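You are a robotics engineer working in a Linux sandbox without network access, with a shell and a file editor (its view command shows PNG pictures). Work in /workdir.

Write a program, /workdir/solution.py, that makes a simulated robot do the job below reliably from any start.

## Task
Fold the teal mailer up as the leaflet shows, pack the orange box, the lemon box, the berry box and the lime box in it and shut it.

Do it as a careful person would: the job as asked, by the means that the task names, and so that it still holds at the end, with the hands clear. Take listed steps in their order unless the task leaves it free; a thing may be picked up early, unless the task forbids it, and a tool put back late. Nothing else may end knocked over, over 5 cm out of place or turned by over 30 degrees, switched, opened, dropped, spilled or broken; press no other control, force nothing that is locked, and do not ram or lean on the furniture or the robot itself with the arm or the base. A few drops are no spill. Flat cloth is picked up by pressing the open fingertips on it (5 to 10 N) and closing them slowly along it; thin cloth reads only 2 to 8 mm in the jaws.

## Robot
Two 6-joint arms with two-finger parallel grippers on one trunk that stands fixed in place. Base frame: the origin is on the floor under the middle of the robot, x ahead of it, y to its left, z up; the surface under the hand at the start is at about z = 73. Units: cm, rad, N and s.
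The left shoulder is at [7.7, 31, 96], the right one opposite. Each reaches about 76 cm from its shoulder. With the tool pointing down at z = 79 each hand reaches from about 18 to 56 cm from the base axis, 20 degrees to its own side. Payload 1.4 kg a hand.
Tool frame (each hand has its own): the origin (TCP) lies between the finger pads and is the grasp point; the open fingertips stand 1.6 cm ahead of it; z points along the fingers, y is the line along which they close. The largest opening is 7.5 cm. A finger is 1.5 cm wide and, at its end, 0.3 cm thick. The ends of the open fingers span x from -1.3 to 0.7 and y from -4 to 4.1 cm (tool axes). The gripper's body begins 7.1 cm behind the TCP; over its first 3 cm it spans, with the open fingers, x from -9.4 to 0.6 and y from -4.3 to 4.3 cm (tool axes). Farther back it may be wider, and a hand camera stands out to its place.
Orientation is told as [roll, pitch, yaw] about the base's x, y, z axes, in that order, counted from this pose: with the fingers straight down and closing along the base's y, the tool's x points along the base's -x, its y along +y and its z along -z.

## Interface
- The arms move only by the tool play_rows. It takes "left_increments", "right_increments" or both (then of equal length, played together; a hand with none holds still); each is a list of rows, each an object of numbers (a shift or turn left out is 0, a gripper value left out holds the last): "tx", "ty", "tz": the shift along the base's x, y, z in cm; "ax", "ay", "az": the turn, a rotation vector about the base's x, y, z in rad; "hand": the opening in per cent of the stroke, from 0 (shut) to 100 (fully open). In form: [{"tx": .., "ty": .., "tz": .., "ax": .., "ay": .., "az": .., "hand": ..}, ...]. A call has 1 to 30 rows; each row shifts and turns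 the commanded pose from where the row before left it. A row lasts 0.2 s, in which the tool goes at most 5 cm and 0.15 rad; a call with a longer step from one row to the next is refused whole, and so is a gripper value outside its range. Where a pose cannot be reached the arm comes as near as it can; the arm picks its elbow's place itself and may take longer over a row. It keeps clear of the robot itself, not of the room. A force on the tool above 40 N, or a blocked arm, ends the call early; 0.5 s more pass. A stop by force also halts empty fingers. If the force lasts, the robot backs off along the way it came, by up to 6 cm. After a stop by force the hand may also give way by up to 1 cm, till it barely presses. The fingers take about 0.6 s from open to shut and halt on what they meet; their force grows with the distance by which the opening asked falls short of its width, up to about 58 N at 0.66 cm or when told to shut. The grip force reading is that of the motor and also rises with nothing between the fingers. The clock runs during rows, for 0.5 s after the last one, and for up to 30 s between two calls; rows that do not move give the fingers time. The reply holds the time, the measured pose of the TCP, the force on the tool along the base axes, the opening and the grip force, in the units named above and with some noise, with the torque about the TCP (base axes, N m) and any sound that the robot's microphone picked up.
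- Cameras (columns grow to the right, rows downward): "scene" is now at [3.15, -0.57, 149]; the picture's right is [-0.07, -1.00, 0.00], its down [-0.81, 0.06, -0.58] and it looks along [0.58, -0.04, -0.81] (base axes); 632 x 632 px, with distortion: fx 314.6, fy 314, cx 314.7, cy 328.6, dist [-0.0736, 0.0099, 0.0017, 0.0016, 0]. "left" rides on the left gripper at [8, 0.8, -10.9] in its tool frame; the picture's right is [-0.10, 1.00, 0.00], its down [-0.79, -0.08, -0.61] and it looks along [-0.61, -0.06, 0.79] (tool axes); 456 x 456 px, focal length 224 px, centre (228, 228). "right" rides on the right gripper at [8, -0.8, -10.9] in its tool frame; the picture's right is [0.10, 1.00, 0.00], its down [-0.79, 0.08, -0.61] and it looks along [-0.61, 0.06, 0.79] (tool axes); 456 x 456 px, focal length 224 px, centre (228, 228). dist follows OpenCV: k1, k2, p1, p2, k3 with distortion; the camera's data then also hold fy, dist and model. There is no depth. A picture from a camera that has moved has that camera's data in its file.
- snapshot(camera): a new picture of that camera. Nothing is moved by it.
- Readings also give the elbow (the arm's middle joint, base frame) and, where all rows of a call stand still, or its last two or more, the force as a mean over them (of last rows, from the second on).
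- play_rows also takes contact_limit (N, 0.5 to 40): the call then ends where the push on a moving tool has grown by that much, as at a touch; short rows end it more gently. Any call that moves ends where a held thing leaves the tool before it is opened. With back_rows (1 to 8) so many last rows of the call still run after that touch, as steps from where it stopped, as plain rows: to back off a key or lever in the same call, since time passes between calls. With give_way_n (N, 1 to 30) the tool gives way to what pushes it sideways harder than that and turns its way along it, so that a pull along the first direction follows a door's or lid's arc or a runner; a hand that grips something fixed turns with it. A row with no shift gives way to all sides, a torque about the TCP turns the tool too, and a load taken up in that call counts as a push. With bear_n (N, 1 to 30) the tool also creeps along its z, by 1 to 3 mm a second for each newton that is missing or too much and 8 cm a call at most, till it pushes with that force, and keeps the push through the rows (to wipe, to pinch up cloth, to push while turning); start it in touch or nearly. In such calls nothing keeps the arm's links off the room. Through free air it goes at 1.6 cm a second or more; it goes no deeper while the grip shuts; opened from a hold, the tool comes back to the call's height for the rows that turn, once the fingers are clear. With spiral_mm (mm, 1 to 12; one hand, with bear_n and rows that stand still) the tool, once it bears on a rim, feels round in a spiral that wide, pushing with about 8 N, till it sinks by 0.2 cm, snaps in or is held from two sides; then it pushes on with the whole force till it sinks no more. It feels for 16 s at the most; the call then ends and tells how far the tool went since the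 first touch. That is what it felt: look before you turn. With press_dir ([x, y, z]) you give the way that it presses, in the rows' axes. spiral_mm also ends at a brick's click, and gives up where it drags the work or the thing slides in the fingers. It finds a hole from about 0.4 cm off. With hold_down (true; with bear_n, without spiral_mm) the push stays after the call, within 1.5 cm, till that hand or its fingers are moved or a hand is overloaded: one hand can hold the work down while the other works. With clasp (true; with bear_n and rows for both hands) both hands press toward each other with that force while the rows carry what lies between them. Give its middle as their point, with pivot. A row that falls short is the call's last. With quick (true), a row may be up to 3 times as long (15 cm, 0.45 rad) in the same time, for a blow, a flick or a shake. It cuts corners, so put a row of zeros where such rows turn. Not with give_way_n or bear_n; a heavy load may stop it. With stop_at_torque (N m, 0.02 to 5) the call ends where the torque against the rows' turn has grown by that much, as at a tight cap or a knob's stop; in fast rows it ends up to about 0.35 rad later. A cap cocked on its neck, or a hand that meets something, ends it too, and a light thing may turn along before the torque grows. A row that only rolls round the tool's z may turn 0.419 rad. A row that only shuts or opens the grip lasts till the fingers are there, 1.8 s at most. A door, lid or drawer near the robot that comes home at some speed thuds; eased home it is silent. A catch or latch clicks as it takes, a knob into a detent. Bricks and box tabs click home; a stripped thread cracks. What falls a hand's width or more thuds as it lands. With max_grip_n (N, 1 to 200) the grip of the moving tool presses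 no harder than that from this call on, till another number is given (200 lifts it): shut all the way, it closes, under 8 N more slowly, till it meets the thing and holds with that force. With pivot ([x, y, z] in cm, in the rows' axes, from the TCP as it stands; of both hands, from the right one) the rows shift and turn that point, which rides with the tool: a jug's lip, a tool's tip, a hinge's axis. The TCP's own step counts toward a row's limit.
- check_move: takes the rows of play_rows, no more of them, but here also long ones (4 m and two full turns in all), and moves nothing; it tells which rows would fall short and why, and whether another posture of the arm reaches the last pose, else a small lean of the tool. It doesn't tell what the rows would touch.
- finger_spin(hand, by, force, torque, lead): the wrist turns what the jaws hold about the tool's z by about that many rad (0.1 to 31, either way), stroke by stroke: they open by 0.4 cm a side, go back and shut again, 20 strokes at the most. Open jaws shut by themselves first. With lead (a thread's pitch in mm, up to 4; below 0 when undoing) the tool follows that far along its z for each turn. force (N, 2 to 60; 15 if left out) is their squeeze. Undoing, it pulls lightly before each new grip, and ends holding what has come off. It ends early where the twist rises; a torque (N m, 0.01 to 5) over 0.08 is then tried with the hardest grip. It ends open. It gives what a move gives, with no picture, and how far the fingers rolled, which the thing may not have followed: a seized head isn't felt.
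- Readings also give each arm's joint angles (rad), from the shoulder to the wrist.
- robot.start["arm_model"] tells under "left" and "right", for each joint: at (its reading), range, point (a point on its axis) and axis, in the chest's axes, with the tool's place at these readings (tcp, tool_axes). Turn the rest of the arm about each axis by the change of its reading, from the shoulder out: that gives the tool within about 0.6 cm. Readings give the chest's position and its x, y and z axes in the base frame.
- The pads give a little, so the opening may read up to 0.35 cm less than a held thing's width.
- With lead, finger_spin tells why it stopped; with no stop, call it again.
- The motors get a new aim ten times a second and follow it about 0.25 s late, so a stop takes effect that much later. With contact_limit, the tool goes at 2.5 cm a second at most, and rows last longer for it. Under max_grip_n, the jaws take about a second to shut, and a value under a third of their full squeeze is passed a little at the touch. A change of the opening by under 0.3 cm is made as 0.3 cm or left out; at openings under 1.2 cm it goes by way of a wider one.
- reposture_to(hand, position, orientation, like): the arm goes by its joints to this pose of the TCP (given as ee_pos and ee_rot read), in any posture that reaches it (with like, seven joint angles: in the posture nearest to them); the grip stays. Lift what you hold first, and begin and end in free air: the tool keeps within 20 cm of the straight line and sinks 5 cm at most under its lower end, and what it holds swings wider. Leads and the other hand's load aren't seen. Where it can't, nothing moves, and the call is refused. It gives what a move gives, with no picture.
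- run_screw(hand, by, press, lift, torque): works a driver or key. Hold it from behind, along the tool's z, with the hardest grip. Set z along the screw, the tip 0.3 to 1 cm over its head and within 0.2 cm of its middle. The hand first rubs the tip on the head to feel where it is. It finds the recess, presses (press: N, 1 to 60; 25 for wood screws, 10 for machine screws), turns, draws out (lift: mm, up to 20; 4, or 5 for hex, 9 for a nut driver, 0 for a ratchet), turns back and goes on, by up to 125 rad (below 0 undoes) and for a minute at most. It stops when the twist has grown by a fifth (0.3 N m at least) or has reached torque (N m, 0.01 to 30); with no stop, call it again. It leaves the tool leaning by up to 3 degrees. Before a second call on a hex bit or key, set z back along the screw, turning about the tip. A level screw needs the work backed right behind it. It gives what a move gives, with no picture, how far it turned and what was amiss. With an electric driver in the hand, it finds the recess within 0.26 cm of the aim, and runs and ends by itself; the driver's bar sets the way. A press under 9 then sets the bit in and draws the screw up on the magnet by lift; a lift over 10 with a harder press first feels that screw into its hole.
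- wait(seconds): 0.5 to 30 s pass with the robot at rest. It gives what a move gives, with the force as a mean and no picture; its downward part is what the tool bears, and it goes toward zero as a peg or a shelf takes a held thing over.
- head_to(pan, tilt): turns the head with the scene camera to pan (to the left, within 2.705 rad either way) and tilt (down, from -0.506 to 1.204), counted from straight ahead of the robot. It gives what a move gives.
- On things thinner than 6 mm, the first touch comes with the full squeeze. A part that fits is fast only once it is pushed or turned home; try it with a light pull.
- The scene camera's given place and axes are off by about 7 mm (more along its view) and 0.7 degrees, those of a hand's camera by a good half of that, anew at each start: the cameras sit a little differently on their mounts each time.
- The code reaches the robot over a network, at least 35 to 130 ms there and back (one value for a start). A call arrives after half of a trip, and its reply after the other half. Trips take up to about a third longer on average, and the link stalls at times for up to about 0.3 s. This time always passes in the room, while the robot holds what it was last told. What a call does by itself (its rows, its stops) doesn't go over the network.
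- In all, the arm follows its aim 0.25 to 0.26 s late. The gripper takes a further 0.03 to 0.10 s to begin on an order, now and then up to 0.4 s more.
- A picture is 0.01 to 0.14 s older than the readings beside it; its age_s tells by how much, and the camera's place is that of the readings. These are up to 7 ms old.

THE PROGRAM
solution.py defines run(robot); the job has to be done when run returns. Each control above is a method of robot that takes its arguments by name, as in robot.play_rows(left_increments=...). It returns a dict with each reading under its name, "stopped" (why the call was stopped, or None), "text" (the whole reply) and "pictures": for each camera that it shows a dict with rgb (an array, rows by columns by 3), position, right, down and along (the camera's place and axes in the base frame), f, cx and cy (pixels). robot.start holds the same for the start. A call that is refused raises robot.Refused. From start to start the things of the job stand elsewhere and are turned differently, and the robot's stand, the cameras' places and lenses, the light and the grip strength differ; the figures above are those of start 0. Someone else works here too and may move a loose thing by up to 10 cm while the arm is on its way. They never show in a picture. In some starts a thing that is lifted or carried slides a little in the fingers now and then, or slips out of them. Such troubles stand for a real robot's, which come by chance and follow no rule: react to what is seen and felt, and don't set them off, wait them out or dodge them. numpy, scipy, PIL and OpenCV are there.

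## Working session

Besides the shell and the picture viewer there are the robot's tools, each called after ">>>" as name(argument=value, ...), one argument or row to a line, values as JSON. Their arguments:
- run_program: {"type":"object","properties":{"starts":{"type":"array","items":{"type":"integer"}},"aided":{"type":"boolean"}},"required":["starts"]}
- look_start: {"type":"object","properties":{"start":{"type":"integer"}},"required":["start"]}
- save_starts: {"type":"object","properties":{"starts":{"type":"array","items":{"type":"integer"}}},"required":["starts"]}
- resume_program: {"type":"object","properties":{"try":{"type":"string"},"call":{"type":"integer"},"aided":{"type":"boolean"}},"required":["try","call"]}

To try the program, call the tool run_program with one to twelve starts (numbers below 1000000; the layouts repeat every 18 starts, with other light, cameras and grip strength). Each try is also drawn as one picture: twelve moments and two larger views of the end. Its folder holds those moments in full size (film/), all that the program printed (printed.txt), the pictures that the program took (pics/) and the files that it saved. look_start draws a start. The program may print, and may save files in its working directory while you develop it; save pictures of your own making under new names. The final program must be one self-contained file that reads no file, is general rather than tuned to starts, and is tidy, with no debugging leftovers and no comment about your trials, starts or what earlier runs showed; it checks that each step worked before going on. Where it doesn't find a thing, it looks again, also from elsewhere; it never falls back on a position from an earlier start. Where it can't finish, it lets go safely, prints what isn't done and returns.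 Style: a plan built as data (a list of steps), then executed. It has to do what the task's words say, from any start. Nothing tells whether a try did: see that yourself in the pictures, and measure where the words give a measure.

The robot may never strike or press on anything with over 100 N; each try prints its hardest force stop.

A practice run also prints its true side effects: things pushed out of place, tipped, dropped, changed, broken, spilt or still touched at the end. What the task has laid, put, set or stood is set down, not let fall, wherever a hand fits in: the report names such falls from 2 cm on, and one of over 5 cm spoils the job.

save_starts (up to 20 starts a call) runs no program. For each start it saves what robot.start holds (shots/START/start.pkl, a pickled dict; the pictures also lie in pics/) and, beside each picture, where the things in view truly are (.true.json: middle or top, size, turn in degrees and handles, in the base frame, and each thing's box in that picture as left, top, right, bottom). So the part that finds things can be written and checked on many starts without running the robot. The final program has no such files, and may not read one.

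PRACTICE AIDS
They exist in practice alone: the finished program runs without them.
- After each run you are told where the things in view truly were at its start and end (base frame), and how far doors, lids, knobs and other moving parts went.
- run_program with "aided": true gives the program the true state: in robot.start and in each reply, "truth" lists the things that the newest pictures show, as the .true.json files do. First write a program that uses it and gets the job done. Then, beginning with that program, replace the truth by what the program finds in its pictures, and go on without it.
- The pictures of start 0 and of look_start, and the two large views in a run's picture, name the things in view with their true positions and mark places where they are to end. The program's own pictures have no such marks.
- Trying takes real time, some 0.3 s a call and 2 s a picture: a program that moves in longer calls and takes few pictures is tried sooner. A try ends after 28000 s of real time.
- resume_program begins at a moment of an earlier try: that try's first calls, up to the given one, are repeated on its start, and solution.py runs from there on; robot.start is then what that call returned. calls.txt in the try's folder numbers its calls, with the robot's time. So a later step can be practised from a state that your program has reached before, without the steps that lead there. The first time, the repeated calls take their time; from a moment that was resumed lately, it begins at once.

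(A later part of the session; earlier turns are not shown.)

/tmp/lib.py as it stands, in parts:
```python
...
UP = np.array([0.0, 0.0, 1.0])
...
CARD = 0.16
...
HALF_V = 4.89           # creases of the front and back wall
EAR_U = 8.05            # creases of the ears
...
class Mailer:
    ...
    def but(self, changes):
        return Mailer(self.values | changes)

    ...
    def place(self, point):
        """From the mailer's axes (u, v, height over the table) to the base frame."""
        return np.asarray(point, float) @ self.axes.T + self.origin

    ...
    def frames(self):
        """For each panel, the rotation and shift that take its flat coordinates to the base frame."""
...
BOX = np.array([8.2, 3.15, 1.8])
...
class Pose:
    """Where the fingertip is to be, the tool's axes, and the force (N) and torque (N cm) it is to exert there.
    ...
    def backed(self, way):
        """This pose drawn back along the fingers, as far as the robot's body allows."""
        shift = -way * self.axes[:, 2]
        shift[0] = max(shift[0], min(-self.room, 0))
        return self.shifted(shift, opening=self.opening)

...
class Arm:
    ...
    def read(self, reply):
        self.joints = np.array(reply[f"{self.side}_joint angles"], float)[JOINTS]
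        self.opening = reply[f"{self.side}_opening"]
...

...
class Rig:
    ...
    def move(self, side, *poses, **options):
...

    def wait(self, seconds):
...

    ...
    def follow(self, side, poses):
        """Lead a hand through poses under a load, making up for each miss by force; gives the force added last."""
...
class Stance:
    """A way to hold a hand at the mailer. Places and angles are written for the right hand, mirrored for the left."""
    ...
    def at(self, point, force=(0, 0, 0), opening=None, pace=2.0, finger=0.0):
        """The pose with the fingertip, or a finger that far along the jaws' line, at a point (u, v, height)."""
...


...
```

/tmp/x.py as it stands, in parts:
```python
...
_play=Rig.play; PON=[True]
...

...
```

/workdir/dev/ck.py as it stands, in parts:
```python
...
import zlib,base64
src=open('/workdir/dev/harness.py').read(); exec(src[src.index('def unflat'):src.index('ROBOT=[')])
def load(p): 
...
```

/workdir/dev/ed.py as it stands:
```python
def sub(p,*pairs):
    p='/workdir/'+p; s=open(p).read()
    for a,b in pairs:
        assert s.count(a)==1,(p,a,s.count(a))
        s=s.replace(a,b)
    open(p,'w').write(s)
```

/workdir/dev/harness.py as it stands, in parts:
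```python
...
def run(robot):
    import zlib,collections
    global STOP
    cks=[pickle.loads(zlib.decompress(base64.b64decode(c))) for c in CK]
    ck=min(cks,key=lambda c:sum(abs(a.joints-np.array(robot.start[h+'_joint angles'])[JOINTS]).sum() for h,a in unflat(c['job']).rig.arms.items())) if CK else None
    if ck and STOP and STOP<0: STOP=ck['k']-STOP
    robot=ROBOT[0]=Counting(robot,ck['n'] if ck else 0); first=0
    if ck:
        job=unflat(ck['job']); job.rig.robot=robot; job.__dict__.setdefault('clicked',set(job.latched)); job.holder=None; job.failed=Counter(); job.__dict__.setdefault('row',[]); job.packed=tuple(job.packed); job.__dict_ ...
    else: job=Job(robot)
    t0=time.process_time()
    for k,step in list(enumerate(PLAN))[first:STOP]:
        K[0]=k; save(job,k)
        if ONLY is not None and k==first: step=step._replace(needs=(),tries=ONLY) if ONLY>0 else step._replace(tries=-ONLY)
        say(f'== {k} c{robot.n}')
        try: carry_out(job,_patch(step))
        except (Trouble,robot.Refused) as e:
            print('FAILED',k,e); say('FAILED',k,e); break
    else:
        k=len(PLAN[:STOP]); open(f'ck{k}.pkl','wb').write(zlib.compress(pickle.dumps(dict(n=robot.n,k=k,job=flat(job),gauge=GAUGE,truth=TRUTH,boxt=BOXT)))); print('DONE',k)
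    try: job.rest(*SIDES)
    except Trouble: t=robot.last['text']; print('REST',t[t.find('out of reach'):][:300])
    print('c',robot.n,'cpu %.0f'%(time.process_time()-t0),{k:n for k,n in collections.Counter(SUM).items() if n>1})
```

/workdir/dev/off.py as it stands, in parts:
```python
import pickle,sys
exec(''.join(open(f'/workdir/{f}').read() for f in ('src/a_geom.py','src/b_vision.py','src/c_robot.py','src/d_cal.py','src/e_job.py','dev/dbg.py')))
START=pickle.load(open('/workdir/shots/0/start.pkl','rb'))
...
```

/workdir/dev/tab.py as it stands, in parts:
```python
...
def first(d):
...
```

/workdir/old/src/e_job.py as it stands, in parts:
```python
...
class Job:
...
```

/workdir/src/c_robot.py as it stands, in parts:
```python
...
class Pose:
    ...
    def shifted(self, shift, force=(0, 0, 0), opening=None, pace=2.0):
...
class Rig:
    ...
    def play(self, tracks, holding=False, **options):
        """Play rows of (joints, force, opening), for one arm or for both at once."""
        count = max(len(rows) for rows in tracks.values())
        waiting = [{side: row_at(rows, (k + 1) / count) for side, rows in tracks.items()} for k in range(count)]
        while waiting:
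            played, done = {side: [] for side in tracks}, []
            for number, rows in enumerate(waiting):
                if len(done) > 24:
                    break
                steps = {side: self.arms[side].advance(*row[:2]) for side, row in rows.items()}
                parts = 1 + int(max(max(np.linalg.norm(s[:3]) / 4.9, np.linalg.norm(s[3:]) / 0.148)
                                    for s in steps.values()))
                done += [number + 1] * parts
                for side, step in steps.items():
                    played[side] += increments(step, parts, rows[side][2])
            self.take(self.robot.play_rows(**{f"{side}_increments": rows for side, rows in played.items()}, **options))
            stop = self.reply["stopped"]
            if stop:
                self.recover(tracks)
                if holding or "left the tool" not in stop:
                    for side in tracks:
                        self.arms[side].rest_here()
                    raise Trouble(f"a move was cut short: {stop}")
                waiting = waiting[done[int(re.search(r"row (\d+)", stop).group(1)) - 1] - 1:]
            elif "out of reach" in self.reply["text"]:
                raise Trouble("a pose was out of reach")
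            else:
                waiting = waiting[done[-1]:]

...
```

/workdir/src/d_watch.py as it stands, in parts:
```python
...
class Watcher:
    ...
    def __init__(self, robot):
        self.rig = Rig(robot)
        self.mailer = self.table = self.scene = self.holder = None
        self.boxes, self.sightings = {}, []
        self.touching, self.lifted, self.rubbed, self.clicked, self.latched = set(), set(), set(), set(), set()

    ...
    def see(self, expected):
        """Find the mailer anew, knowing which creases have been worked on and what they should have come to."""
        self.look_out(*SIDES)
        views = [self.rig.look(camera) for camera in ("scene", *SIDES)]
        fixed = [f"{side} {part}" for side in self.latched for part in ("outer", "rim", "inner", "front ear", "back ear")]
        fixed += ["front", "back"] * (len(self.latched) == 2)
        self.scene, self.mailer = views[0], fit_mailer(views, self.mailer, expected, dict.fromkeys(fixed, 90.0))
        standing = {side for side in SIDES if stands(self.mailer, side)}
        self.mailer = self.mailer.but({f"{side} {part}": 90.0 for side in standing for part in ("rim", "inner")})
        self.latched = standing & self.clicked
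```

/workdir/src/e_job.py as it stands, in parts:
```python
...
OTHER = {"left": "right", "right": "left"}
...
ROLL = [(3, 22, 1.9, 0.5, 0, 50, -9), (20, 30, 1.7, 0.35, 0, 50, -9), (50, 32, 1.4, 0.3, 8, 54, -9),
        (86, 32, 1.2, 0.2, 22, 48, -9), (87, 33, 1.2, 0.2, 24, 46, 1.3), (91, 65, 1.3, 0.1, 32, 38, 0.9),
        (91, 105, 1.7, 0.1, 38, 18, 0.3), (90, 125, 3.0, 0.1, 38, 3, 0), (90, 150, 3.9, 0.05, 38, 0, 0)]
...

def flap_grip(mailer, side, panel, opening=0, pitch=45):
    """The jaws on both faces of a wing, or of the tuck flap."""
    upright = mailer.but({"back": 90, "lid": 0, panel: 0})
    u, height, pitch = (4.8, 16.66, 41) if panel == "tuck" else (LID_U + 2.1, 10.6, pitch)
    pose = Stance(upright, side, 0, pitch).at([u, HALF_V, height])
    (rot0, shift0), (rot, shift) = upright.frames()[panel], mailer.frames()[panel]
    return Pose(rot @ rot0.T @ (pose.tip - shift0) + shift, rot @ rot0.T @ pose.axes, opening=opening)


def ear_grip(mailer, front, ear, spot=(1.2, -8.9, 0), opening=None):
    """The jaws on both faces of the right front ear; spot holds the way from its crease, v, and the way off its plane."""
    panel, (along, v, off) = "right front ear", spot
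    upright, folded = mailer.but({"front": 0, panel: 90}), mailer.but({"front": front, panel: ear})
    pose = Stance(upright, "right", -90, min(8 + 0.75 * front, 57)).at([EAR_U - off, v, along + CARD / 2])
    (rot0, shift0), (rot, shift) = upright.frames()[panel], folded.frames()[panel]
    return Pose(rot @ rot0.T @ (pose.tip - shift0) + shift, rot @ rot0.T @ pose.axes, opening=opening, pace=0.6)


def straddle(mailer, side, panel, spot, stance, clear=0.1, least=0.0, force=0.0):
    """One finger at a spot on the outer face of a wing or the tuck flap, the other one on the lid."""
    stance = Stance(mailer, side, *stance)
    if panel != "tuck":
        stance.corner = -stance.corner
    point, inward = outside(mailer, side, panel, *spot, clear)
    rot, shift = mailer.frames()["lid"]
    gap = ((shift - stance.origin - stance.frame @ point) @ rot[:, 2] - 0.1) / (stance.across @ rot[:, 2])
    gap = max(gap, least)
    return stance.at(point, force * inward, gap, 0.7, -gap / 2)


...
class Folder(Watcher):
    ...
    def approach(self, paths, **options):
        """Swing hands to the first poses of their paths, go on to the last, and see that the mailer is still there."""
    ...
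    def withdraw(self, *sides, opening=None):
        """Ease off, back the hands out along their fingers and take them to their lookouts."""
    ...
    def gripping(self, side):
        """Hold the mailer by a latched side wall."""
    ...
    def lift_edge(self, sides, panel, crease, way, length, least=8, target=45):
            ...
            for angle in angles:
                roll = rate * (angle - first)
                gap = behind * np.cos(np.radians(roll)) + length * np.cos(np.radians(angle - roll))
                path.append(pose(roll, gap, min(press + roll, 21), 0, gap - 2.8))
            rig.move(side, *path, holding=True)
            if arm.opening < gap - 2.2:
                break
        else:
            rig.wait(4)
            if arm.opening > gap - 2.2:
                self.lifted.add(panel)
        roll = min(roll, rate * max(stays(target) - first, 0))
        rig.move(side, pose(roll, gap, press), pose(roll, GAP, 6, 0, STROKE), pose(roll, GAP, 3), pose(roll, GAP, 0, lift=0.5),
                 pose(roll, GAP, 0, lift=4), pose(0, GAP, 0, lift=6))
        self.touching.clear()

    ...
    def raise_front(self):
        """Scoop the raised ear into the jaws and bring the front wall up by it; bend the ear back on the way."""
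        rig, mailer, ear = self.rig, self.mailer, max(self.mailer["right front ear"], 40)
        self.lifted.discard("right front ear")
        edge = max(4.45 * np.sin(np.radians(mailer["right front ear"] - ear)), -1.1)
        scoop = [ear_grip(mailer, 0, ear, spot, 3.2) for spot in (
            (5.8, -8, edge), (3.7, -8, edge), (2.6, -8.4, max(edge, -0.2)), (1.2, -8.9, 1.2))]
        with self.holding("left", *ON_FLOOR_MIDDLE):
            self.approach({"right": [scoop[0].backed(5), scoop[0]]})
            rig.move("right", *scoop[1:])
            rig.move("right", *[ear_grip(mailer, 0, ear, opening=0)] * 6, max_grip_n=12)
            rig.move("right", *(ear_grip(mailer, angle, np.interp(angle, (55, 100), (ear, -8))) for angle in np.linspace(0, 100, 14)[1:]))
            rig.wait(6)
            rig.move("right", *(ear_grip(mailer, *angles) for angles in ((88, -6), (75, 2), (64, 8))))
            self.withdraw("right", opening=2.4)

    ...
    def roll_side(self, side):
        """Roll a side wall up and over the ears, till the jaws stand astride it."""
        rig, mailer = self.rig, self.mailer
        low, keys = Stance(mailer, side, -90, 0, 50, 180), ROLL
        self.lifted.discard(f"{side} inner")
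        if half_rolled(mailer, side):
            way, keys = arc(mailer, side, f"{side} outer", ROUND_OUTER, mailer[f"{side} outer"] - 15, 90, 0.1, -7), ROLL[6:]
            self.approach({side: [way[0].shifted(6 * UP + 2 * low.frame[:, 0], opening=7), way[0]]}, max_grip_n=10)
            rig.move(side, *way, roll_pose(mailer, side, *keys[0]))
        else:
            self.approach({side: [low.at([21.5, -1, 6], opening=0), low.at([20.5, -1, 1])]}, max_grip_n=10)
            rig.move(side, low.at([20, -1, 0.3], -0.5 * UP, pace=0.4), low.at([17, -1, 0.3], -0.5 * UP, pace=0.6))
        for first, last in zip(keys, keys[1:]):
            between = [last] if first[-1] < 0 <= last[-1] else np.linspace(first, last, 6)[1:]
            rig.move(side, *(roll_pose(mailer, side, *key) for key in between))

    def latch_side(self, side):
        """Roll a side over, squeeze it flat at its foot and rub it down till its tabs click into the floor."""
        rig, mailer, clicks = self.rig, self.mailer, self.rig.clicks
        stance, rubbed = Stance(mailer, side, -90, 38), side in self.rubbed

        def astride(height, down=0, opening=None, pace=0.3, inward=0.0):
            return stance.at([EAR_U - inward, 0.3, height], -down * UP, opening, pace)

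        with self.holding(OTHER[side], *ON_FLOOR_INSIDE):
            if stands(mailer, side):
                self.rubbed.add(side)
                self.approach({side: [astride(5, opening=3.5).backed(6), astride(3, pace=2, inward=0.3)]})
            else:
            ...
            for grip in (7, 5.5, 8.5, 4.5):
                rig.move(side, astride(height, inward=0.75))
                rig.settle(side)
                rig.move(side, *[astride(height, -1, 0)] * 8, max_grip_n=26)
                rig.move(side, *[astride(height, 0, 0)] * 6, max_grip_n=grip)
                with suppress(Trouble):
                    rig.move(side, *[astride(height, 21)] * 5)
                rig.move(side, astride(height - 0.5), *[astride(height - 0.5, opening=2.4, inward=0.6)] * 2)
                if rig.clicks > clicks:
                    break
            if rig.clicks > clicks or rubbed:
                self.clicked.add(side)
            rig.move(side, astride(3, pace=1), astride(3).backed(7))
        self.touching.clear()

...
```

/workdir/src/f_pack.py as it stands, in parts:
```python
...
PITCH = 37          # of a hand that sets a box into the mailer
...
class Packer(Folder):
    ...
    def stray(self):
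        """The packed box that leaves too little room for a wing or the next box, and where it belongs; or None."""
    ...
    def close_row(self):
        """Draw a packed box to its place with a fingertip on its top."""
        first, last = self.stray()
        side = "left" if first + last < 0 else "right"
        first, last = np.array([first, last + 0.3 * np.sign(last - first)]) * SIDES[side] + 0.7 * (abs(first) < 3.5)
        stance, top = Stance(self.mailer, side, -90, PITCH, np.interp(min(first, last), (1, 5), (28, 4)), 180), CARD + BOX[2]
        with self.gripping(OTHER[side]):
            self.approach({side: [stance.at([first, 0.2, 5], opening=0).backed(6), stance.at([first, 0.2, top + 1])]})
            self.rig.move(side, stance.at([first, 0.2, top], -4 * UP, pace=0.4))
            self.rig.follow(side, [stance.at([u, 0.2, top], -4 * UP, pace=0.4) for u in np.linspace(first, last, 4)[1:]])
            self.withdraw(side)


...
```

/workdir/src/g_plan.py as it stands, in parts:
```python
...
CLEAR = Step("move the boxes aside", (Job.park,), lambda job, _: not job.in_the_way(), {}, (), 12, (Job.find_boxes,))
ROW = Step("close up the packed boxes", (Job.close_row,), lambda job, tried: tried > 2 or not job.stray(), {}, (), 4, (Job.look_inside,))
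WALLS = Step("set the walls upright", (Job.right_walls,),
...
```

```bash
cd /workdir; cat > /tmp/e.py <<'E'
exec(open('/workdir/dev/ed.py').read())
s=open('src/e_job.py').read()
i=s.index('def ear_grip('); j=s.index('def straddle(')
s=s[:i]+'''def ear_grip(mailer, front, ear, spot=(2.2, -8.2, 0), opening=None):
    """The pads on both faces of the right front ear; spot holds the way from its crease, v, and the way off its plane."""
    panel, (along, v, off) = "right front ear", spot
    upright, folded = mailer.but({"front": 0, panel: 90}), mailer.but({"front": front, panel: ear})
    axes = Stance(upright, "right", -90, min(8 + 0.75 * front, 57)).axes
    pose = Pose(upright.place([EAR_U - off, v, along + CARD / 2]) + axes @ [0.3, 0, 1], axes, opening=opening, pace=0.6)
    return carried(pose, panel, upright, folded)


'''+s[j:]
s=s.replace('''def flap_grip(''','''def carried(pose, panel, first, last):
    """A pose that goes along with a panel from one shape of the mailer to another."""
    (rot0, shift0), (rot, shift) = first.frames()[panel], last.frames()[panel]
    return Pose(rot @ rot0.T @ (pose.tip - shift0) + shift, rot @ rot0.T @ pose.axes, opening=pose.opening, pace=pose.pace)


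def flap_grip(''')
open('src/e_job.py','w').write(s)
sub('src/e_job.py',('''    pose = Stance(upright, side, 0, pitch).at([u, HALF_V, height])
    (rot0, shift0), (rot, shift) = upright.frames()[panel], mailer.frames()[panel]
    return Pose(rot @ rot0.T @ (pose.tip - shift0) + shift, rot @ rot0.T @ pose.axes, opening=opening)
''','''    return carried(Stance(upright, side, 0, pitch).at([u, HALF_V, height], opening=opening), panel, upright, mailer)
'''),
('(5.8, -8, edge), (3.7, -8, edge), (2.6, -8.4, max(edge, -0.2)), (1.2, -8.9, 1.2))','(6.8, -7.4, edge), (4.7, -7.4, edge), (3.6, -7.8, max(edge, -0.2)), (2.2, -8.2, 1.2))'),
('''for angles in ((88, -6), (75, 2), (64, 8))))
            self.withdraw("right", opening=2.4)''','''for angles in ((88, -6), (78, 4))))
            self.withdraw("right", opening=3.4)'''),
('''        rig, mailer, clicks = self.rig, self.mailer, self.rig.clicks
        stance, rubbed = Stance(mailer, side, -90, 38), side in self.rubbed
''','''        rig, mailer, self.latching = self.rig, self.mailer, side
        stance, rubbed = Stance(mailer, side, -90, 38), side in self.rubbed
'''),
('''                if rig.clicks > clicks:
                    break
            if rig.clicks > clicks or rubbed:
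''','''                if rig.clicks:
                    break
            if rubbed:
'''))
sub('src/d_watch.py',('self.scene = self.holder = None','self.scene = self.holder = self.latching = None'),
('''        self.latched = standing & self.clicked
''','''        if self.rig.clicks and self.latching:
            self.clicked.add(self.latching)
        self.latched, self.rig.clicks = standing & self.clicked, 0
'''))
sub('dev/harness.py',("job.holder=None;","job.holder=None; job.__dict__.setdefault('latching',None); job.rig.clicks=0;"))
E
python3 /tmp/e.py; grep -n "pack\|close_row\|row \|!!\|slide" runs/163_start70/log.txt | tail -42 | cut -c1-230; grep -n "latch_side" -A3 runs/163_start60/log.txt | cut -c1-200
```

```text
9:[c61 t115] slide first
35:     STOP 236 stopped in row 15 (left hand): the force on the tool passed  ([39.87, -12.32, 82.35], [-1.4, 0.5, 0.6], 0.0)
36:     !! c237 a move was cut short: stopped in row 15 (left hand): the for 
38:[c245 t441] slide flat
40:[c256 t460] slide flat
45:[c300 t552] slide upright
51:[c334 t616] slide upright
62:[c424 t835] slide upright
72:     STOP 528 stopped in row 7 (right hand): the arm was blocked; the comm ([41.08, -12.02, 74.89], [0.5, 0.9, -0.1], 0.65)
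88:[c639 t1212] pack orange
90:     row [-4.8] true [-4.9  0.1  1.1  6.   0. ]
92:[c671 t1256] slide upright
94:[c688 t1278] pack lemon
96:     row [-5.  -1.6] true [-5.2  0.   1.1  3.   0. ] [-1.7  0.4  1.1  0.   0. ]
98:[c715 t1317] pack berry
100:     row [-5.1 -1.7  1.4] true [-5.3  0.   1.1  2.   0. ] [-1.9  0.4  1.1 -1.   0. ] [ 1.3  0.4  1.1 -1.   0. ]
102:[c743 t1359] pack lime
104:     row [-5.8 -2.5  0.5  5.3] true [-5.7  0.2  1.1  0.   0. ] [-2.5  0.5  1.1  0.   0. ] [0.7 0.6 1.1 0.  0. ] [5.4 0.6 1.1 1.  0. ]
106:[c766 t1396] close_row
107:     !! c783 a pose was out of reach out of reach, approached as far as the arm can: row 4 (row 4: the arm would meet the other arm; short by 1.2 cm and 0.0 rad)
109:     row [-5.2 -1.1  2.   6. ] true [-5.3 -0.4  1.1 -3.   0. ] [-1.1  0.2  1.1 -2.   0. ] [ 2.2  0.5  1.1 -2.   0. ] [6.1 0.7 1.1 1.  0. ]
110:[c791 t1432] close_row
111:     !! c807 a pose was out of reach out of reach, approached as far as the arm can: row 2 (row 2: the arm would meet the other arm; short by 0.3 cm and 0.0 rad)
113:     row [-5.7 -2.1  1.2  5.8] true [-5.8 -0.3  1.1 -3.   0. ] [-2.2  0.4  1.1  0.   0. ] [1.2 0.6 1.1 1.  0. ] [5.8 0.8 1.1 0.  0. ]
114:[c815 t1466] close_row
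116:     row [-5.1 -1.8  1.2  5.8] true [-5.1 -0.   1.1 -1.   0. ] [-1.9  0.3  1.1 -1.   0. ] [ 1.4  0.5  1.1 -1.   0. ] [5.8 0.7 1.1 1.  0. ]
118:[c838 t1501] slide upright
131:[c954 t1740] slide upright
77:[c572 t1116] latch_side right
78-     heard 600 click
79-     -> back=86 tuck=6 ro=86 rr=90 ri=90 ERR lo+4 li-4 lw+5
80-== 14 c608
--
83:[c624 t1212] latch_side left
84-     STOP 646 stopped in row 4 (right hand): the force on the tool passed  ([43.47, 6.45, 79.44], [1.3, -1.5, -0.1], 2.71)
85-     !! c647 a move was cut short: stopped in row 4 (right hand): the for 
86-     -> front=90 tuck=6 lbe=80 lo=50 lr=33 li=33 lw=4 yaw=-87 ERR lfe-5 lbe-6 lr-21 li+23 rw+6
87:[c655 t1265] latch_side left
88-     left-tool 689 stopped in row 1 (left hand): 
89-     left-tool 697 stopped in row 2 (left hand): 
90-     left-tool 707 stopped in row 4 (left hand): 
--
94:[c731 t1384] latch_side left
95-     STOP 750 stopped in row 5 (left hand): the force on the tool passed i ([41.01, 5.92, 79.78], [-0.3, 0.5, 1.9], 2.69)
96-     !! c751 a move was cut short: stopped in row 5 (left hand): the forc 
97-     -> tuck=5 lo=46 lr=46 li=46 lw=2 y=-1.5 ERR lfe-7 lr-13 li+15
98:[c759 t1433] latch_side left
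99-     left-tool 795 stopped in row 1 (left hand): 
100-     left-tool 810 stopped in row 4 (left hand): 
101-     -> lo=52 lr=36 li=36 x=42.6 y=-2.2 ERR lfe-6 lr-8 li+13
102:[c820 t1529] latch_side left
103-     left-tool 855 stopped in row 1 (left hand): 
104-     left-tool 871 stopped in row 4 (left hand): 
105-     -> tuck=6 lo=49 lr=38 li=38 x=43.4 y=-3.0 ERR tuck+6 lfe-7 lr-6 li+14
```

```bash
cd /workdir; cat > /tmp/e.py <<'E'
exec(open('/workdir/dev/ed.py').read())
sub('src/f_pack.py',('''        stance, top = Stance(self.mailer, side, -90, PITCH, np.interp(min(first, last), (1, 5), (28, 4)), 180), CARD + BOX[2]
        with self.gripping(OTHER[side]):
            self.approach({side: [stance.at([first, 0.2, 5], opening=0).backed(6), stance.at([first, 0.2, top + 1])]})
            self.rig.move(side, stance.at([first, 0.2, top], -4 * UP, pace=0.4))
            self.rig.follow(side, [stance.at([u, 0.2, top], -4 * UP, pace=0.4) for u in np.linspace(first, last, 4)[1:]])
''','''
        def on_top(u, height=0, force=0, pace=2.0):
            stance = Stance(self.mailer, side, -90, PITCH, np.interp(u, (1, 4.5, 6), (32, 20, 8)), 180)
            return stance.at([u, 0.6, CARD + BOX[2] + height], -force * UP, 0, pace)

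        with self.gripping(OTHER[side]):
            self.approach({side: [on_top(first, 1).backed(8), on_top(first, 1)]})
            self.rig.move(side, on_top(first, 0, 4, 0.4))
            self.rig.follow(side, [on_top(u, 0, 4, 0.4) for u in np.linspace(first, last, 4)[1:]])
'''))
sub('src/g_plan.py',('tried > 2 or not job.stray(), {}, (), 4,','tried > 5 or not job.stray(), {}, (), 6,'))
E
python3 /tmp/e.py; (cat dev/peek3.py; echo; echo 'PEEK=(("latch_side",),6,("scene","right"),("left outer","left rim","left inner","left front ear","left back ear","yaw"))'; echo ONLY=1) > /tmp/x.py; EXTRA=/tmp/x.py sh dev/mk.sh -1 163_start60:c655
```

```text
runs/163_start60/ckc655.pkl call 655
```

>>> resume_program(
  try="163_start60",
  call=655,
  aided=true,
)

```text
start 60: the program ran to its end; ended at 1398 s after 237 calls; force stops 1, the hardest at 40 N; side effects: none; picture: runs/175_start60/film.png
truly, at the start (base frame, cm): teal mailer middle [33.7, -12.1, 73.1], turned -125.0 degrees; orange box middle [38.4, 22.9, 73.9], turned 16.0 degrees; teal mailer inside top [34.0, -12.3, 73.2], turned -125.0 degrees; lemon box middle [35.7, -34.9, 73.9], turned 110.0 degrees; berry box middle [59.0, 20.3, 73.9], turned 101.0 degrees; lime box middle [51.1, -29.2, 74.1], turned 41.0 degrees; teal mailer right lid wing middle [40.5, -28.2, 73.1], turned to 0.0 degrees (shut 90.0, open 0.0); teal mailer right back ear middle [33.8, -24.6, 73.1], turned to 0.0 degrees (shut 90.0, open 0.0); teal mailer left front ear middle [33.6, 0.3, 73.1], turned to -0.0 degrees (shut 90.0, open 0.0); teal mailer left inner wall middle [43.0, 1.1, 73.1], turned to -0.0 degrees (shut 90.0, open 0.0); teal mailer left wall top middle [41.4, -1.0, 73.1], turned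 to -0.0 degrees (shut 90.0, open 0.0); teal mailer right wall top middle [25.9, -23.2, 73.1], turned to -0.0 degrees (shut 90.0, open 0.0); teal mailer right outer wall middle [27.5, -21.0, 73.1], turned to 0.0 degrees (shut 90.0, open 0.0); cracked liner middle [39.5, -49.0, 81.7], turned 90.0 degrees; teal mailer left outer wall middle [39.9, -3.3, 73.1], turned to -0.0 degrees (shut 90.0, open 0.0); teal mailer right inner wall middle [24.4, -25.4, 73.1], turned to -0.0 degrees (shut 90.0, open 0.0)
truly, at the end (base frame, cm): teal mailer middle [43.2, -1.5, 73.1], turned -89.0 degrees; orange box middle [37.6, 30.6, 73.9], turned 0.0 degrees; teal mailer inside top [43.6, -1.5, 73.2], turned -89.0 degrees; lemon box middle [35.7, -34.9, 73.9], turned 110.0 degrees; berry box middle [50.1, 30.5, 73.9], turned -179.0 degrees; lime box middle [48.3, -35.9, 73.9], turned 1.0 degrees; cracked liner middle [39.5, -49.0, 81.7], turned 90.0 degrees; flask cup middle [37.5, -65.0, 89.6], turned -90.0 degrees; mill crank middle [39.0, 50.3, 76.1], turned -90.0 degrees; domed thumb nut middle [45.0, 47.0, 75.0], turned 90.0 degrees; ring burr middle [33.5, 58.5, 74.3], turned -120.0 degrees; flask casing middle [37.5, -65.0, 80.5], turned -90.0 degrees; parts board middle [45.0, 50.0, 74.1], turned -90.0 degrees; setting wheel middle [45.0, 53.3, 74.4], turned 90.0 degrees; mill spindle middle [51.0, 53.5, 80.0], turned 90.0 degrees; cone burr middle [51.0, 47.0, 75.1], turned 90.0 degrees
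truly, parts that move: teal mailer right lid wing turns from 90 (shut) to 0 (open) degrees: 0 at the start, -19.8 to 44.7 on the way, -0.3 at the end; teal mailer right back ear turns from 90 (shut) to 0 (open) degrees: 0 at the start, -10.6 to 146.4 on the way, 89.4 at the end; teal mailer left front ear turns from 90 (shut) to 0 (open) degrees: -0 at the start, -21.1 to 150.6 on the way, 87.7 at the end; teal mailer left inner wall turns from 90 (shut) to 0 (open) degrees: -0 at the start, -0.2 to 23.6 on the way, 7.7 at the end; teal mailer left wall top turns from 90 (shut) to 0 (open) degrees: -0 at the start, -0.7 to 101.8 on the way, 47.3 at the end; teal mailer right wall top turns from 90 (shut) to 0 (open) degrees: -0 at the start, -0.1 to 103 on the way, 89.4 at the end; teal mailer right outer wall turns from 90 (shut) to 0 (open) degrees: 0 at the start, -0.2 to 90.6 on the way, 89.4 at the end; teal mailer left outer wall turns from 90 (shut) to 0 (open) degrees: -0 at the start, -0.8 to 90.9 on the way, 51 at the end
FAILED 14 could not roll the left side over and latch it
c 892 cpu 12 {}
```

```bash
cd /workdir; grep -v '^ *[0-9]* r ' runs/175_start60/log.txt | cut -c1-200 | head -70
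```

```text
== 14 c656
[c656 t1265] latch_side left
   681 l -15.4,-1.1,11.9 e0.1,-0.1,-0.3 o7.2 F-1,1,1 lr=54 li=10 yaw=-87
   684 l -11.4,-0.5,10.3 e-0.1,-0.1,-0.5 o6.9 F-0,-0,1 lo=51 lr=54 li=10 yaw=-87
   687 l -9.9,-0.6,6.1 e-0.1,-0.2,-0.3 o6.9 F-0,0,2 lo=51 lr=54 li=10 lfe=89 lbe=86 yaw=-87
   690 l -9.5,-0.9,4.5 e-0.2,-0.5,-0.3 o6.9 F-0,-1,3 lo=47 lr=59 li=11 lfe=89 lbe=85 yaw=-87
   693 l -9.1,0.0,5.0 e0.2,0.4,0.1 o6.9 F-1,-2,0 lo=47 lr=54 li=11 lfe=89 lbe=85 yaw=-87
   696 l -9.3,-0.4,4.8 e0.0,0.0,0.0 o6.9 F1,1,-1 lo=47 lr=54 li=11 lfe=89 lbe=85 yaw=-87
   699 l -7.9,-0.8,5.9 e-0.0,-0.4,-0.0 o6.9 F0,3,-2 lo=58 lr=53 li=11 lfe=89 lbe=86 yaw=-87
   702 l -5.1,-0.5,6.3 e0.2,-0.0,0.3 o6.9 F-1,-2,-1 lo=90 lr=53 li=11 lfe=90 lbe=90 yaw=-87
   705 l -8.3,-1.0,3.7 e-1.0,-0.5,-1.0 o4.6 F-1,0,1 lo=56 lr=53 li=11 lfe=89 lbe=86 yaw=-87
   708 l -7.6,-0.8,3.2 e-0.9,-0.3,-0.5 o3.1 F-2,-1,2 lo=76 lr=42 li=6 lfe=89 lbe=88 yaw=-87
   711 l -8.0,-0.6,2.3 e-1.0,-0.1,0.3 o2.5 F-3,-4,5 lo=78 lr=38 li=7 lfe=89 lbe=88 yaw=-87
   714 l -7.9,-0.5,2.0 e-0.7,-0.7,1.5 o2.6 F-5,-11,19 lo=80 lr=38 li=7 lfe=89 lbe=88 yaw=-89
   717 l -7.8,-0.4,2.3 e-0.5,-0.6,0.7 o2.5 F-0,-6,6 lo=82 lr=34 li=8 lfe=89 lbe=89 yaw=-89
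   720 l -7.7,-0.6,2.1 e-0.5,-0.7,0.5 o2.6 F-1,-9,16 lo=82 lr=34 li=8 lfe=89 lbe=89 yaw=-89
   723 l -8.0,-0.5,2.0 e-0.8,-0.6,0.5 o2.6 F-3,-9,16 lo=78 lr=39 li=8 lfe=89 lbe=88 yaw=-89
   726 l -8.1,-0.5,2.0 e-0.9,-0.7,0.4 o2.6 F-4,-7,14 lo=77 lr=39 li=8 lfe=89 lbe=88 yaw=-89
   729 l -9.2,-0.5,1.7 e-1.2,-0.6,0.1 o2.5 F-2,-5,10 lo=65 lr=43 li=18 lfe=88 lbe=87 yaw=-89
   732 l -9.2,-0.5,1.7 e-1.2,-0.6,0.1 o2.5 F-3,-5,11 lo=65 lr=43 li=17 lfe=88 lbe=87 yaw=-89
   735 l -9.3,-0.4,1.8 e-1.2,-0.6,0.2 o2.6 F-3,-4,10 lo=64 lr=47 li=14 lfe=88 lbe=87 yaw=-89
   738 l -9.7,-1.2,0.6 e-1.6,-1.3,-1.0 o2.7 F-3,-6,28 lo=61 lr=51 li=14 lfe=87 lbe=87 yaw=-89
   741 l -10.0,-1.2,0.3 e-2.0,-1.4,-1.3 o3.2 F-1,-6,27 lo=52 lr=60 li=14 lfe=87 lbe=86 yaw=-89
   744 l -9.8,-0.6,0.6 e-2.3,-0.7,-0.5 o3.8 F-7,-8,12 lo=47 lr=68 li=14 lfe=86 lbe=85 yaw=-89
   747 l -9.8,-0.6,0.6 e-2.3,-0.7,-0.5 o3.8 F-7,-7,12 lo=47 lr=68 li=14 lfe=86 lbe=85 yaw=-89
   750 l -9.7,-0.7,0.8 e-2.4,-0.7,-0.8 o3.7 F-4,-4,5 lo=48 lr=67 li=14 lfe=86 lbe=85 yaw=-89
   753 l -9.5,-0.7,0.9 e-2.2,-0.8,-0.7 o3.7 F-5,-4,5 lo=50 lr=65 li=14 lfe=86 lbe=86 yaw=-89
   756 l -9.4,-0.7,1.1 e-2.1,-0.7,-0.5 o3.7 F-6,-5,5 lo=51 lr=64 li=14 lfe=86 lbe=86 yaw=-89
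   759 l -9.3,-0.7,1.1 e-2.0,-0.7,-0.5 o3.7 F-5,-6,6 lo=52 lr=63 li=14 lfe=86 lbe=86 yaw=-89
   762 l -9.2,-0.6,1.7 e-1.1,-0.6,0.1 o2.6 F-3,-4,6 lo=62 lr=49 li=15 lfe=86 lbe=87 yaw=-89
   765 l -9.1,-0.5,1.7 e-1.1,-0.6,0.1 o2.6 F-3,-3,7 lo=62 lr=48 li=16 lfe=86 lbe=87 yaw=-89
   768 l -9.2,-0.6,1.6 e-1.1,-0.7,0.0 o2.7 F-3,-3,5 lo=62 lr=48 li=16 lfe=86 lbe=87 yaw=-89
   771 l -9.5,-1.2,0.7 e-1.5,-1.2,-0.8 o3.1 F-4,-3,24 lo=53 lr=58 li=15 lfe=86 lbe=86 yaw=-89
   774 l -9.8,-1.2,0.3 e-1.7,-1.2,-1.3 o3.6 F-4,-1,20 lo=46 lr=66 li=15 lfe=85 lbe=85 yaw=-89
   777 l -9.7,-0.7,0.6 e-2.2,-0.8,-0.5 o3.8 F-9,-7,7 lo=46 lr=69 li=14 lfe=85 lbe=85 yaw=-89
   780 l -9.7,-0.7,0.6 e-2.2,-0.8,-0.5 o3.8 F-7,-7,7 lo=46 lr=69 li=14 lfe=85 lbe=85 yaw=-89
     left-tool 781 stopped in row 2 (left hand): 
   787 l -8.6,-1.0,1.7 e-1.4,-0.6,0.1 o2.6 F-3,-4,8 lo=68 lr=45 li=12 lfe=87 lbe=88 yaw=-89
   790 l -8.9,-0.9,1.5 e-1.7,-0.5,-0.1 o2.6 F-5,-6,13 lo=64 lr=50 li=12 lfe=87 lbe=87 yaw=-89
   793 l -8.9,-0.9,1.5 e-1.7,-0.5,-0.1 o2.6 F-6,-8,12 lo=64 lr=50 li=12 lfe=87 lbe=87 yaw=-89
   796 l -9.0,-0.9,1.4 e-1.7,-0.5,-0.1 o2.6 F-7,-10,13 lo=64 lr=50 li=12 lfe=87 lbe=87 yaw=-89
   799 l -9.1,-0.8,1.6 e-1.0,-0.4,0.0 o2.5 F-3,-3,10 lo=65 lr=46 li=14 lfe=87 lbe=87 yaw=-89
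   802 l -9.1,-0.8,1.6 e-1.0,-0.4,0.0 o2.5 F-3,-4,11 lo=65 lr=46 li=14 lfe=87 lbe=87 yaw=-89
   805 l -9.1,-0.8,1.6 e-1.0,-0.3,0.0 o2.5 F-2,-4,9 lo=64 lr=46 li=14 lfe=87 lbe=87 yaw=-89
   808 l -9.5,-1.6,0.6 e-1.4,-1.1,-1.0 o2.6 F-3,-3,26 lo=63 lr=48 li=14 lfe=87 lbe=87 yaw=-89
   811 l -9.5,-1.5,0.6 e-1.4,-1.1,-1.0 o2.6 F-3,-4,27 lo=63 lr=48 li=14 lfe=87 lbe=87 yaw=-89
   814 l -8.9,-0.9,1.4 e-1.5,-0.5,0.4 o2.6 F-6,-6,15 lo=65 lr=48 li=14 lfe=87 lbe=87 yaw=-89
   817 l -8.9,-0.9,1.4 e-1.5,-0.5,0.4 o2.6 F-8,-7,14 lo=65 lr=48 li=14 lfe=87 lbe=87 yaw=-89
   820 l -8.7,-0.9,1.7 e-1.4,-0.4,0.1 o2.6 F-5,-5,8 lo=67 lr=45 li=14 lfe=87 lbe=87 yaw=-89
   823 l -9.0,-0.8,1.6 e-1.6,-0.4,-0.0 o2.6 F-3,-4,11 lo=66 lr=46 li=14 lfe=87 lbe=87 yaw=-89
   826 l -9.0,-0.9,1.5 e-1.7,-0.4,-0.1 o2.6 F-4,-4,14 lo=65 lr=48 li=14 lfe=87 lbe=87 yaw=-89
   829 l -9.1,-1.0,1.5 e-1.7,-0.4,-0.1 o2.6 F-3,-5,13 lo=65 lr=48 li=14 lfe=87 lbe=87 yaw=-89
   832 l -9.2,-0.8,1.5 e-1.1,-0.3,-0.1 o2.5 F-3,-3,11 lo=63 lr=47 li=14 lfe=87 lbe=87 yaw=-89
   835 l -9.2,-0.8,1.5 e-1.1,-0.3,-0.1 o2.5 F-2,-3,11 lo=63 lr=47 li=14 lfe=87 lbe=87 yaw=-89
   838 l -9.1,-0.9,1.5 e-1.1,-0.3,-0.1 o2.5 F-2,-3,9 lo=63 lr=47 li=14 lfe=86 lbe=87 yaw=-89
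   841 l -9.6,-1.6,0.4 e-1.5,-1.1,-1.2 o3.0 F-4,-2,26 lo=54 lr=56 li=14 lfe=86 lbe=86 yaw=-89
   844 l -10.0,-1.7,-0.0 e-1.9,-1.1,-1.6 o3.7 F-4,1,23 lo=44 lr=66 li=14 lfe=84 lbe=85 yaw=-89
   847 l -9.6,-1.0,0.5 e-2.2,-0.4,-0.5 o3.7 F-7,-6,10 lo=46 lr=66 li=14 lfe=84 lbe=85 yaw=-89
   850 l -9.6,-1.0,0.5 e-2.2,-0.4,-0.5 o3.7 F-7,-6,10 lo=46 lr=66 li=14 lfe=84 lbe=85 yaw=-89
     left-tool 851 stopped in row 4 (left hand): 
   857 l -8.2,-4.1,6.6 e0.2,-0.2,-0.9 o2.3 F2,2,-1 lo=64 lr=47 li=8 lfe=88 yaw=-88
   860 l -8.1,-5.1,7.9 e0.3,-0.1,-0.9 o2.3 F1,0,-1 lr=47 li=8 lfe=88 yaw=-88
   876 l -14.9,-4.9,11.0 e0.3,0.1,-0.0 o7.5 F1,-1,-1 lo=51 lr=47 li=8 lfe=88 lbe=86 yaw=-89
   879 l -19.3,-4.4,15.5 e0.3,-0.0,0.1 o7.5 F1,2,-1 lo=51 lr=47 li=8 lfe=88 yaw=-89
   882 l -19.8,-4.3,16.5 e0.3,-0.1,0.2 o7.5 F1,-0,-0 lo=51 lr=47 li=8 lfe=88 yaw=-89
     -> front=91 back=86 lid=6 tuck=4 lfe=83 lbe=81 lo=50 lr=29 li=29 rfe=90 rbe=90 ro=90 rr=90 ri=90 rw=6 x=43.2 y=-1.6 yaw=-88 ERR lfe-5 lbe-5 lr-18 li+22 rw+6
FAILED 14 could not roll the left side over and latch it
   889 l -38.0,-10.7,22.9 e0.1,0.1,-0.1 o7.5 F1,-1,-2 r 35.1,-12.0,23.2 e-0.1,0.2,0.2 o7.5 F-0,1,-1 lr=47 li=8 yaw=-89
   892 l -42.8,-15.4,26.0 e-0.1,0.0,-0.0 o7.5 F0,-1,-2 r 39.1,-16.5,26.2 e-0.1,0.2,0.2 o7.5 F-0,1,-1 yaw=-89
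```

```bash
cd /workdir; cat > /tmp/e.py <<'E'
exec(open('/workdir/dev/ed.py').read())
sub('src/e_job.py',('''mailer[f"{side} outer"] - 15, 90, 0.1, -7), ROLL[6:]
            self.approach({side: [way[0].shifted(6 * UP + 2 * low.frame[:, 0], opening=7), way[0]]}, max_grip_n=10)
''','''mailer[f"{side} outer"] - 15, 90, 0.1, -3.3), ROLL[6:]
            self.approach({side: [way[0].backed(9), way[0].backed(4)]}, max_grip_n=10)
'''))
sub('src/c_robot.py',('''        """Play rows of (joints, force, opening), for one arm or for both at once."""
        count = max(len(rows) for rows in tracks.values())
''','''        """Play rows of (joints, force, opening), for one arm or for both at once.

        The rows go on after a stop that is only due to an empty grip, and once after a jolt to the resting hand.
        """
        count, jolts = max(len(rows) for rows in tracks.values()), 0
'''),
('''                if holding or "left the tool" not in stop:
''','''                jolt = not any(f"({side} hand)" in stop for side in tracks) and "force" in stop
                jolts += jolt
                if jolts > 1 if jolt else holding or "left the tool" not in stop:
'''))
E
python3 /tmp/e.py; (cat dev/peek3.py; echo; echo 'PEEK=(("latch_side",),8,("scene",),("left outer","left rim","left inner"))'; echo ONLY=1; cat <<'E'
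_roll=Job.roll_side
def roll(job,side):
    PON[0]=True; _roll(job,side); PON[0]=False
Job.roll_side=roll; PON[0]=False
E
) > /tmp/x.py; EXTRA=/tmp/x.py sh dev/mk.sh -1 163_start60:c655
```

```text
runs/163_start60/ckc655.pkl call 655
```

>>> resume_program(
  try="163_start60",
  call=655,
  aided=true,
)

```text
start 60: the program ran to its end; ended at 1323 s after 46 calls; force stops 0; side effects: none; picture: runs/176_start60/film.png
truly, at the start (base frame, cm): teal mailer middle [33.7, -12.1, 73.1], turned -125.0 degrees; orange box middle [38.4, 22.9, 73.9], turned 16.0 degrees; teal mailer inside top [34.0, -12.3, 73.2], turned -125.0 degrees; lemon box middle [35.7, -34.9, 73.9], turned 110.0 degrees; berry box middle [59.0, 20.3, 73.9], turned 101.0 degrees; lime box middle [51.1, -29.2, 74.1], turned 41.0 degrees; teal mailer right lid wing middle [40.5, -28.2, 73.1], turned to 0.0 degrees (shut 90.0, open 0.0); teal mailer right back ear middle [33.8, -24.6, 73.1], turned to 0.0 degrees (shut 90.0, open 0.0); teal mailer left front ear middle [33.6, 0.3, 73.1], turned to -0.0 degrees (shut 90.0, open 0.0); teal mailer left inner wall middle [43.0, 1.1, 73.1], turned to -0.0 degrees (shut 90.0, open 0.0); teal mailer left wall top middle [41.4, -1.0, 73.1], turned to -0.0 degrees (shut 90.0, open 0.0); teal mailer right wall top middle [25.9, -23.2, 73.1], turned to -0.0 degrees (shut 90.0, open 0.0); teal mailer right outer wall middle [27.5, -21.0, 73.1], turned to 0.0 degrees (shut 90.0, open 0.0); cracked liner middle [39.5, -49.0, 81.7], turned 90.0 degrees; teal mailer left outer wall middle [39.9, -3.3, 73.1], turned to -0.0 degrees (shut 90.0, open 0.0); teal mailer right inner wall middle [24.4, -25.4, 73.1], turned to -0.0 degrees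 (shut 90.0, open 0.0)
truly, at the end (base frame, cm): teal mailer middle [42.1, -1.0, 73.1], turned -87.0 degrees; orange box middle [37.6, 30.6, 73.9], turned 0.0 degrees; teal mailer inside top [42.5, -0.9, 73.2], turned -87.0 degrees; lemon box middle [35.7, -34.9, 73.9], turned 110.0 degrees; berry box middle [50.1, 30.5, 73.9], turned -179.0 degrees; lime box middle [48.3, -35.9, 73.9], turned 1.0 degrees; cracked liner middle [39.5, -49.0, 81.7], turned 90.0 degrees; flask cup middle [37.5, -65.0, 89.6], turned -90.0 degrees; mill crank middle [39.0, 50.3, 76.1], turned -90.0 degrees; domed thumb nut middle [45.0, 47.0, 75.0], turned 90.0 degrees; ring burr middle [33.5, 58.5, 74.3], turned -120.0 degrees; flask casing middle [37.5, -65.0, 80.5], turned -90.0 degrees; parts board middle [45.0, 50.0, 74.1], turned -90.0 degrees; setting wheel middle [45.0, 53.3, 74.4], turned 90.0 degrees; mill spindle middle [51.0, 53.5, 80.0], turned 90.0 degrees; cone burr middle [51.0, 47.0, 75.1], turned 90.0 degrees
truly, parts that move: teal mailer right lid wing turns from 90 (shut) to 0 (open) degrees: 0 at the start, -0.3 to 0 on the way, -0.3 at the end; teal mailer right back ear turns from 90 (shut) to 0 (open) degrees: 0 at the start, 0 to 0 on the way, 0 at the end; teal mailer left front ear turns from 90 (shut) to 0 (open) degrees: -0 at the start, -0 to 89.9 on the way, 89.4 at the end; teal mailer left inner wall turns from 90 (shut) to 0 (open) degrees: -0 at the start, -0 to 108.3 on the way, 88.8 at the end; teal mailer left wall top turns from 90 (shut) to 0 (open) degrees: -0 at the start, -0 to 103 on the way, 90.3 at the end; teal mailer right wall top turns from 90 (shut) to 0 (open) degrees: -0 at the start, -0 to 89.5 on the way, 89.5 at the end;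 teal mailer right outer wall turns from 90 (shut) to 0 (open) degrees: 0 at the start, 0 to 89.4 on the way, 89.4 at the end; teal mailer left outer wall turns from 90 (shut) to 0 (open) degrees: -0 at the start, -0 to 90.1 on the way, 89.4 at the end
DONE 15
c 701 cpu 5 {}
```

```bash
cd /workdir; grep -v '^ *[0-9]* r ' runs/176_start60/log.txt | cut -c1-200 | head -50
```

```text
== 14 c656
[c656 t1265] latch_side left
   665 l -17.9,-2.7,9.6 e0.0,-0.0,-0.3 o3.9 F0,-1,1 lr=54 li=10
   667 l -17.1,-3.5,8.4 e0.0,-0.1,-0.3 o3.3 F-0,1,1 lo=51 lr=54 li=10
   669 l -13.3,-1.3,5.7 e0.1,0.4,-0.1 o3.3 F-0,-0,1 lo=51 lr=54 li=10
   671 l -13.5,-1.8,5.5 e-0.1,-0.1,-0.3 o3.3 F1,2,-2 lo=51 lr=54 li=10
   673 l -13.4,-1.9,5.7 e0.0,-0.2,-0.1 o3.3 F-0,1,-0 lo=51 lr=54 li=10
   675 l -13.3,-1.8,5.8 e0.1,-0.1,0.0 o3.3 F-1,0,-1 lo=51 lr=54 li=10
   677 l -10.1,-0.4,4.3 e-0.1,0.0,0.3 o3.3 F-0,2,-1 lo=60 lr=78 li=15
   679 l -7.0,-0.5,5.8 e0.3,-0.1,0.6 o3.3 F-1,-2,-1 lo=87 lr=59 li=12
   681 l -7.8,-0.5,4.9 e-0.4,-0.0,0.2 o2.9 F-1,-2,2 lo=80 lr=86 li=15
   683 l -6.9,-0.2,4.0 e-0.2,0.3,0.3 o2.9 F-1,-2,2 lo=86 lr=86 li=37
   685 l -7.0,-0.1,2.4 e0.0,0.4,0.4 o2.5 F-0,-2,2 lo=89 lr=101 li=46
     heard 692 click
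     -> front=89 back=86 lid=6 tuck=2 lfe=92 lbe=92 lo=84 lr=87 li=87 lw=2 rfe=90 rbe=90 ro=90 rr=90 ri=90 rw=3 x=42.0 y=-1.1 yaw=-87 ERR lo-5
```

```bash
cd /workdir; cat > /tmp/e.py <<'E'
exec(open('/workdir/dev/ed.py').read())
sub('src/e_job.py',('''                break
        else:
            rig.wait(4)
            if arm.opening > gap - 2.2:
                self.lifted.add(panel)
''','''                break
        rig.wait(4)
        if arm.opening > gap - 2.2:
            self.lifted.add(panel)
'''))
E
python3 /tmp/e.py; cp -r src bak/src_177; sh dev/mk.sh None; cat dev/sum.py
```

```text
import sys,glob,re
# sum.py run : one line per start
for d in sorted(glob.glob(f'/workdir/runs/{sys.argv[1]}*'),key=lambda d:int(d.split('start')[1])):
    try: L=open(d+'/log.txt').read()
    except OSError: print(d,'no log'); continue
    out=[]
    for blk in re.split(r'^== ',L,flags=re.M)[1:]:
        k=blk.split()[0]; acts=re.findall(r'^\[c\d+ t\d+\] (\S+)',blk,flags=re.M)
        s=''.join({'slide':'s','park':'p','lift_edge':'L','right_walls':'W','survey':'v'}.get(a,'x') for a in acts)
        if s not in('x','v',''): out.append(f"{k}:{s}{'!'*blk.count('!!')}")
    P=open(d+'/printed.txt').read().strip().split('\n')
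    print(d.split('_start')[1],' '.join(out),'|',' '.join(p for p in P if p.startswith(('FAILED','DONE','Stopped')) or 'Error' in p)[:110],re.findall(r't(\d+)\]',L)[-1:])
```

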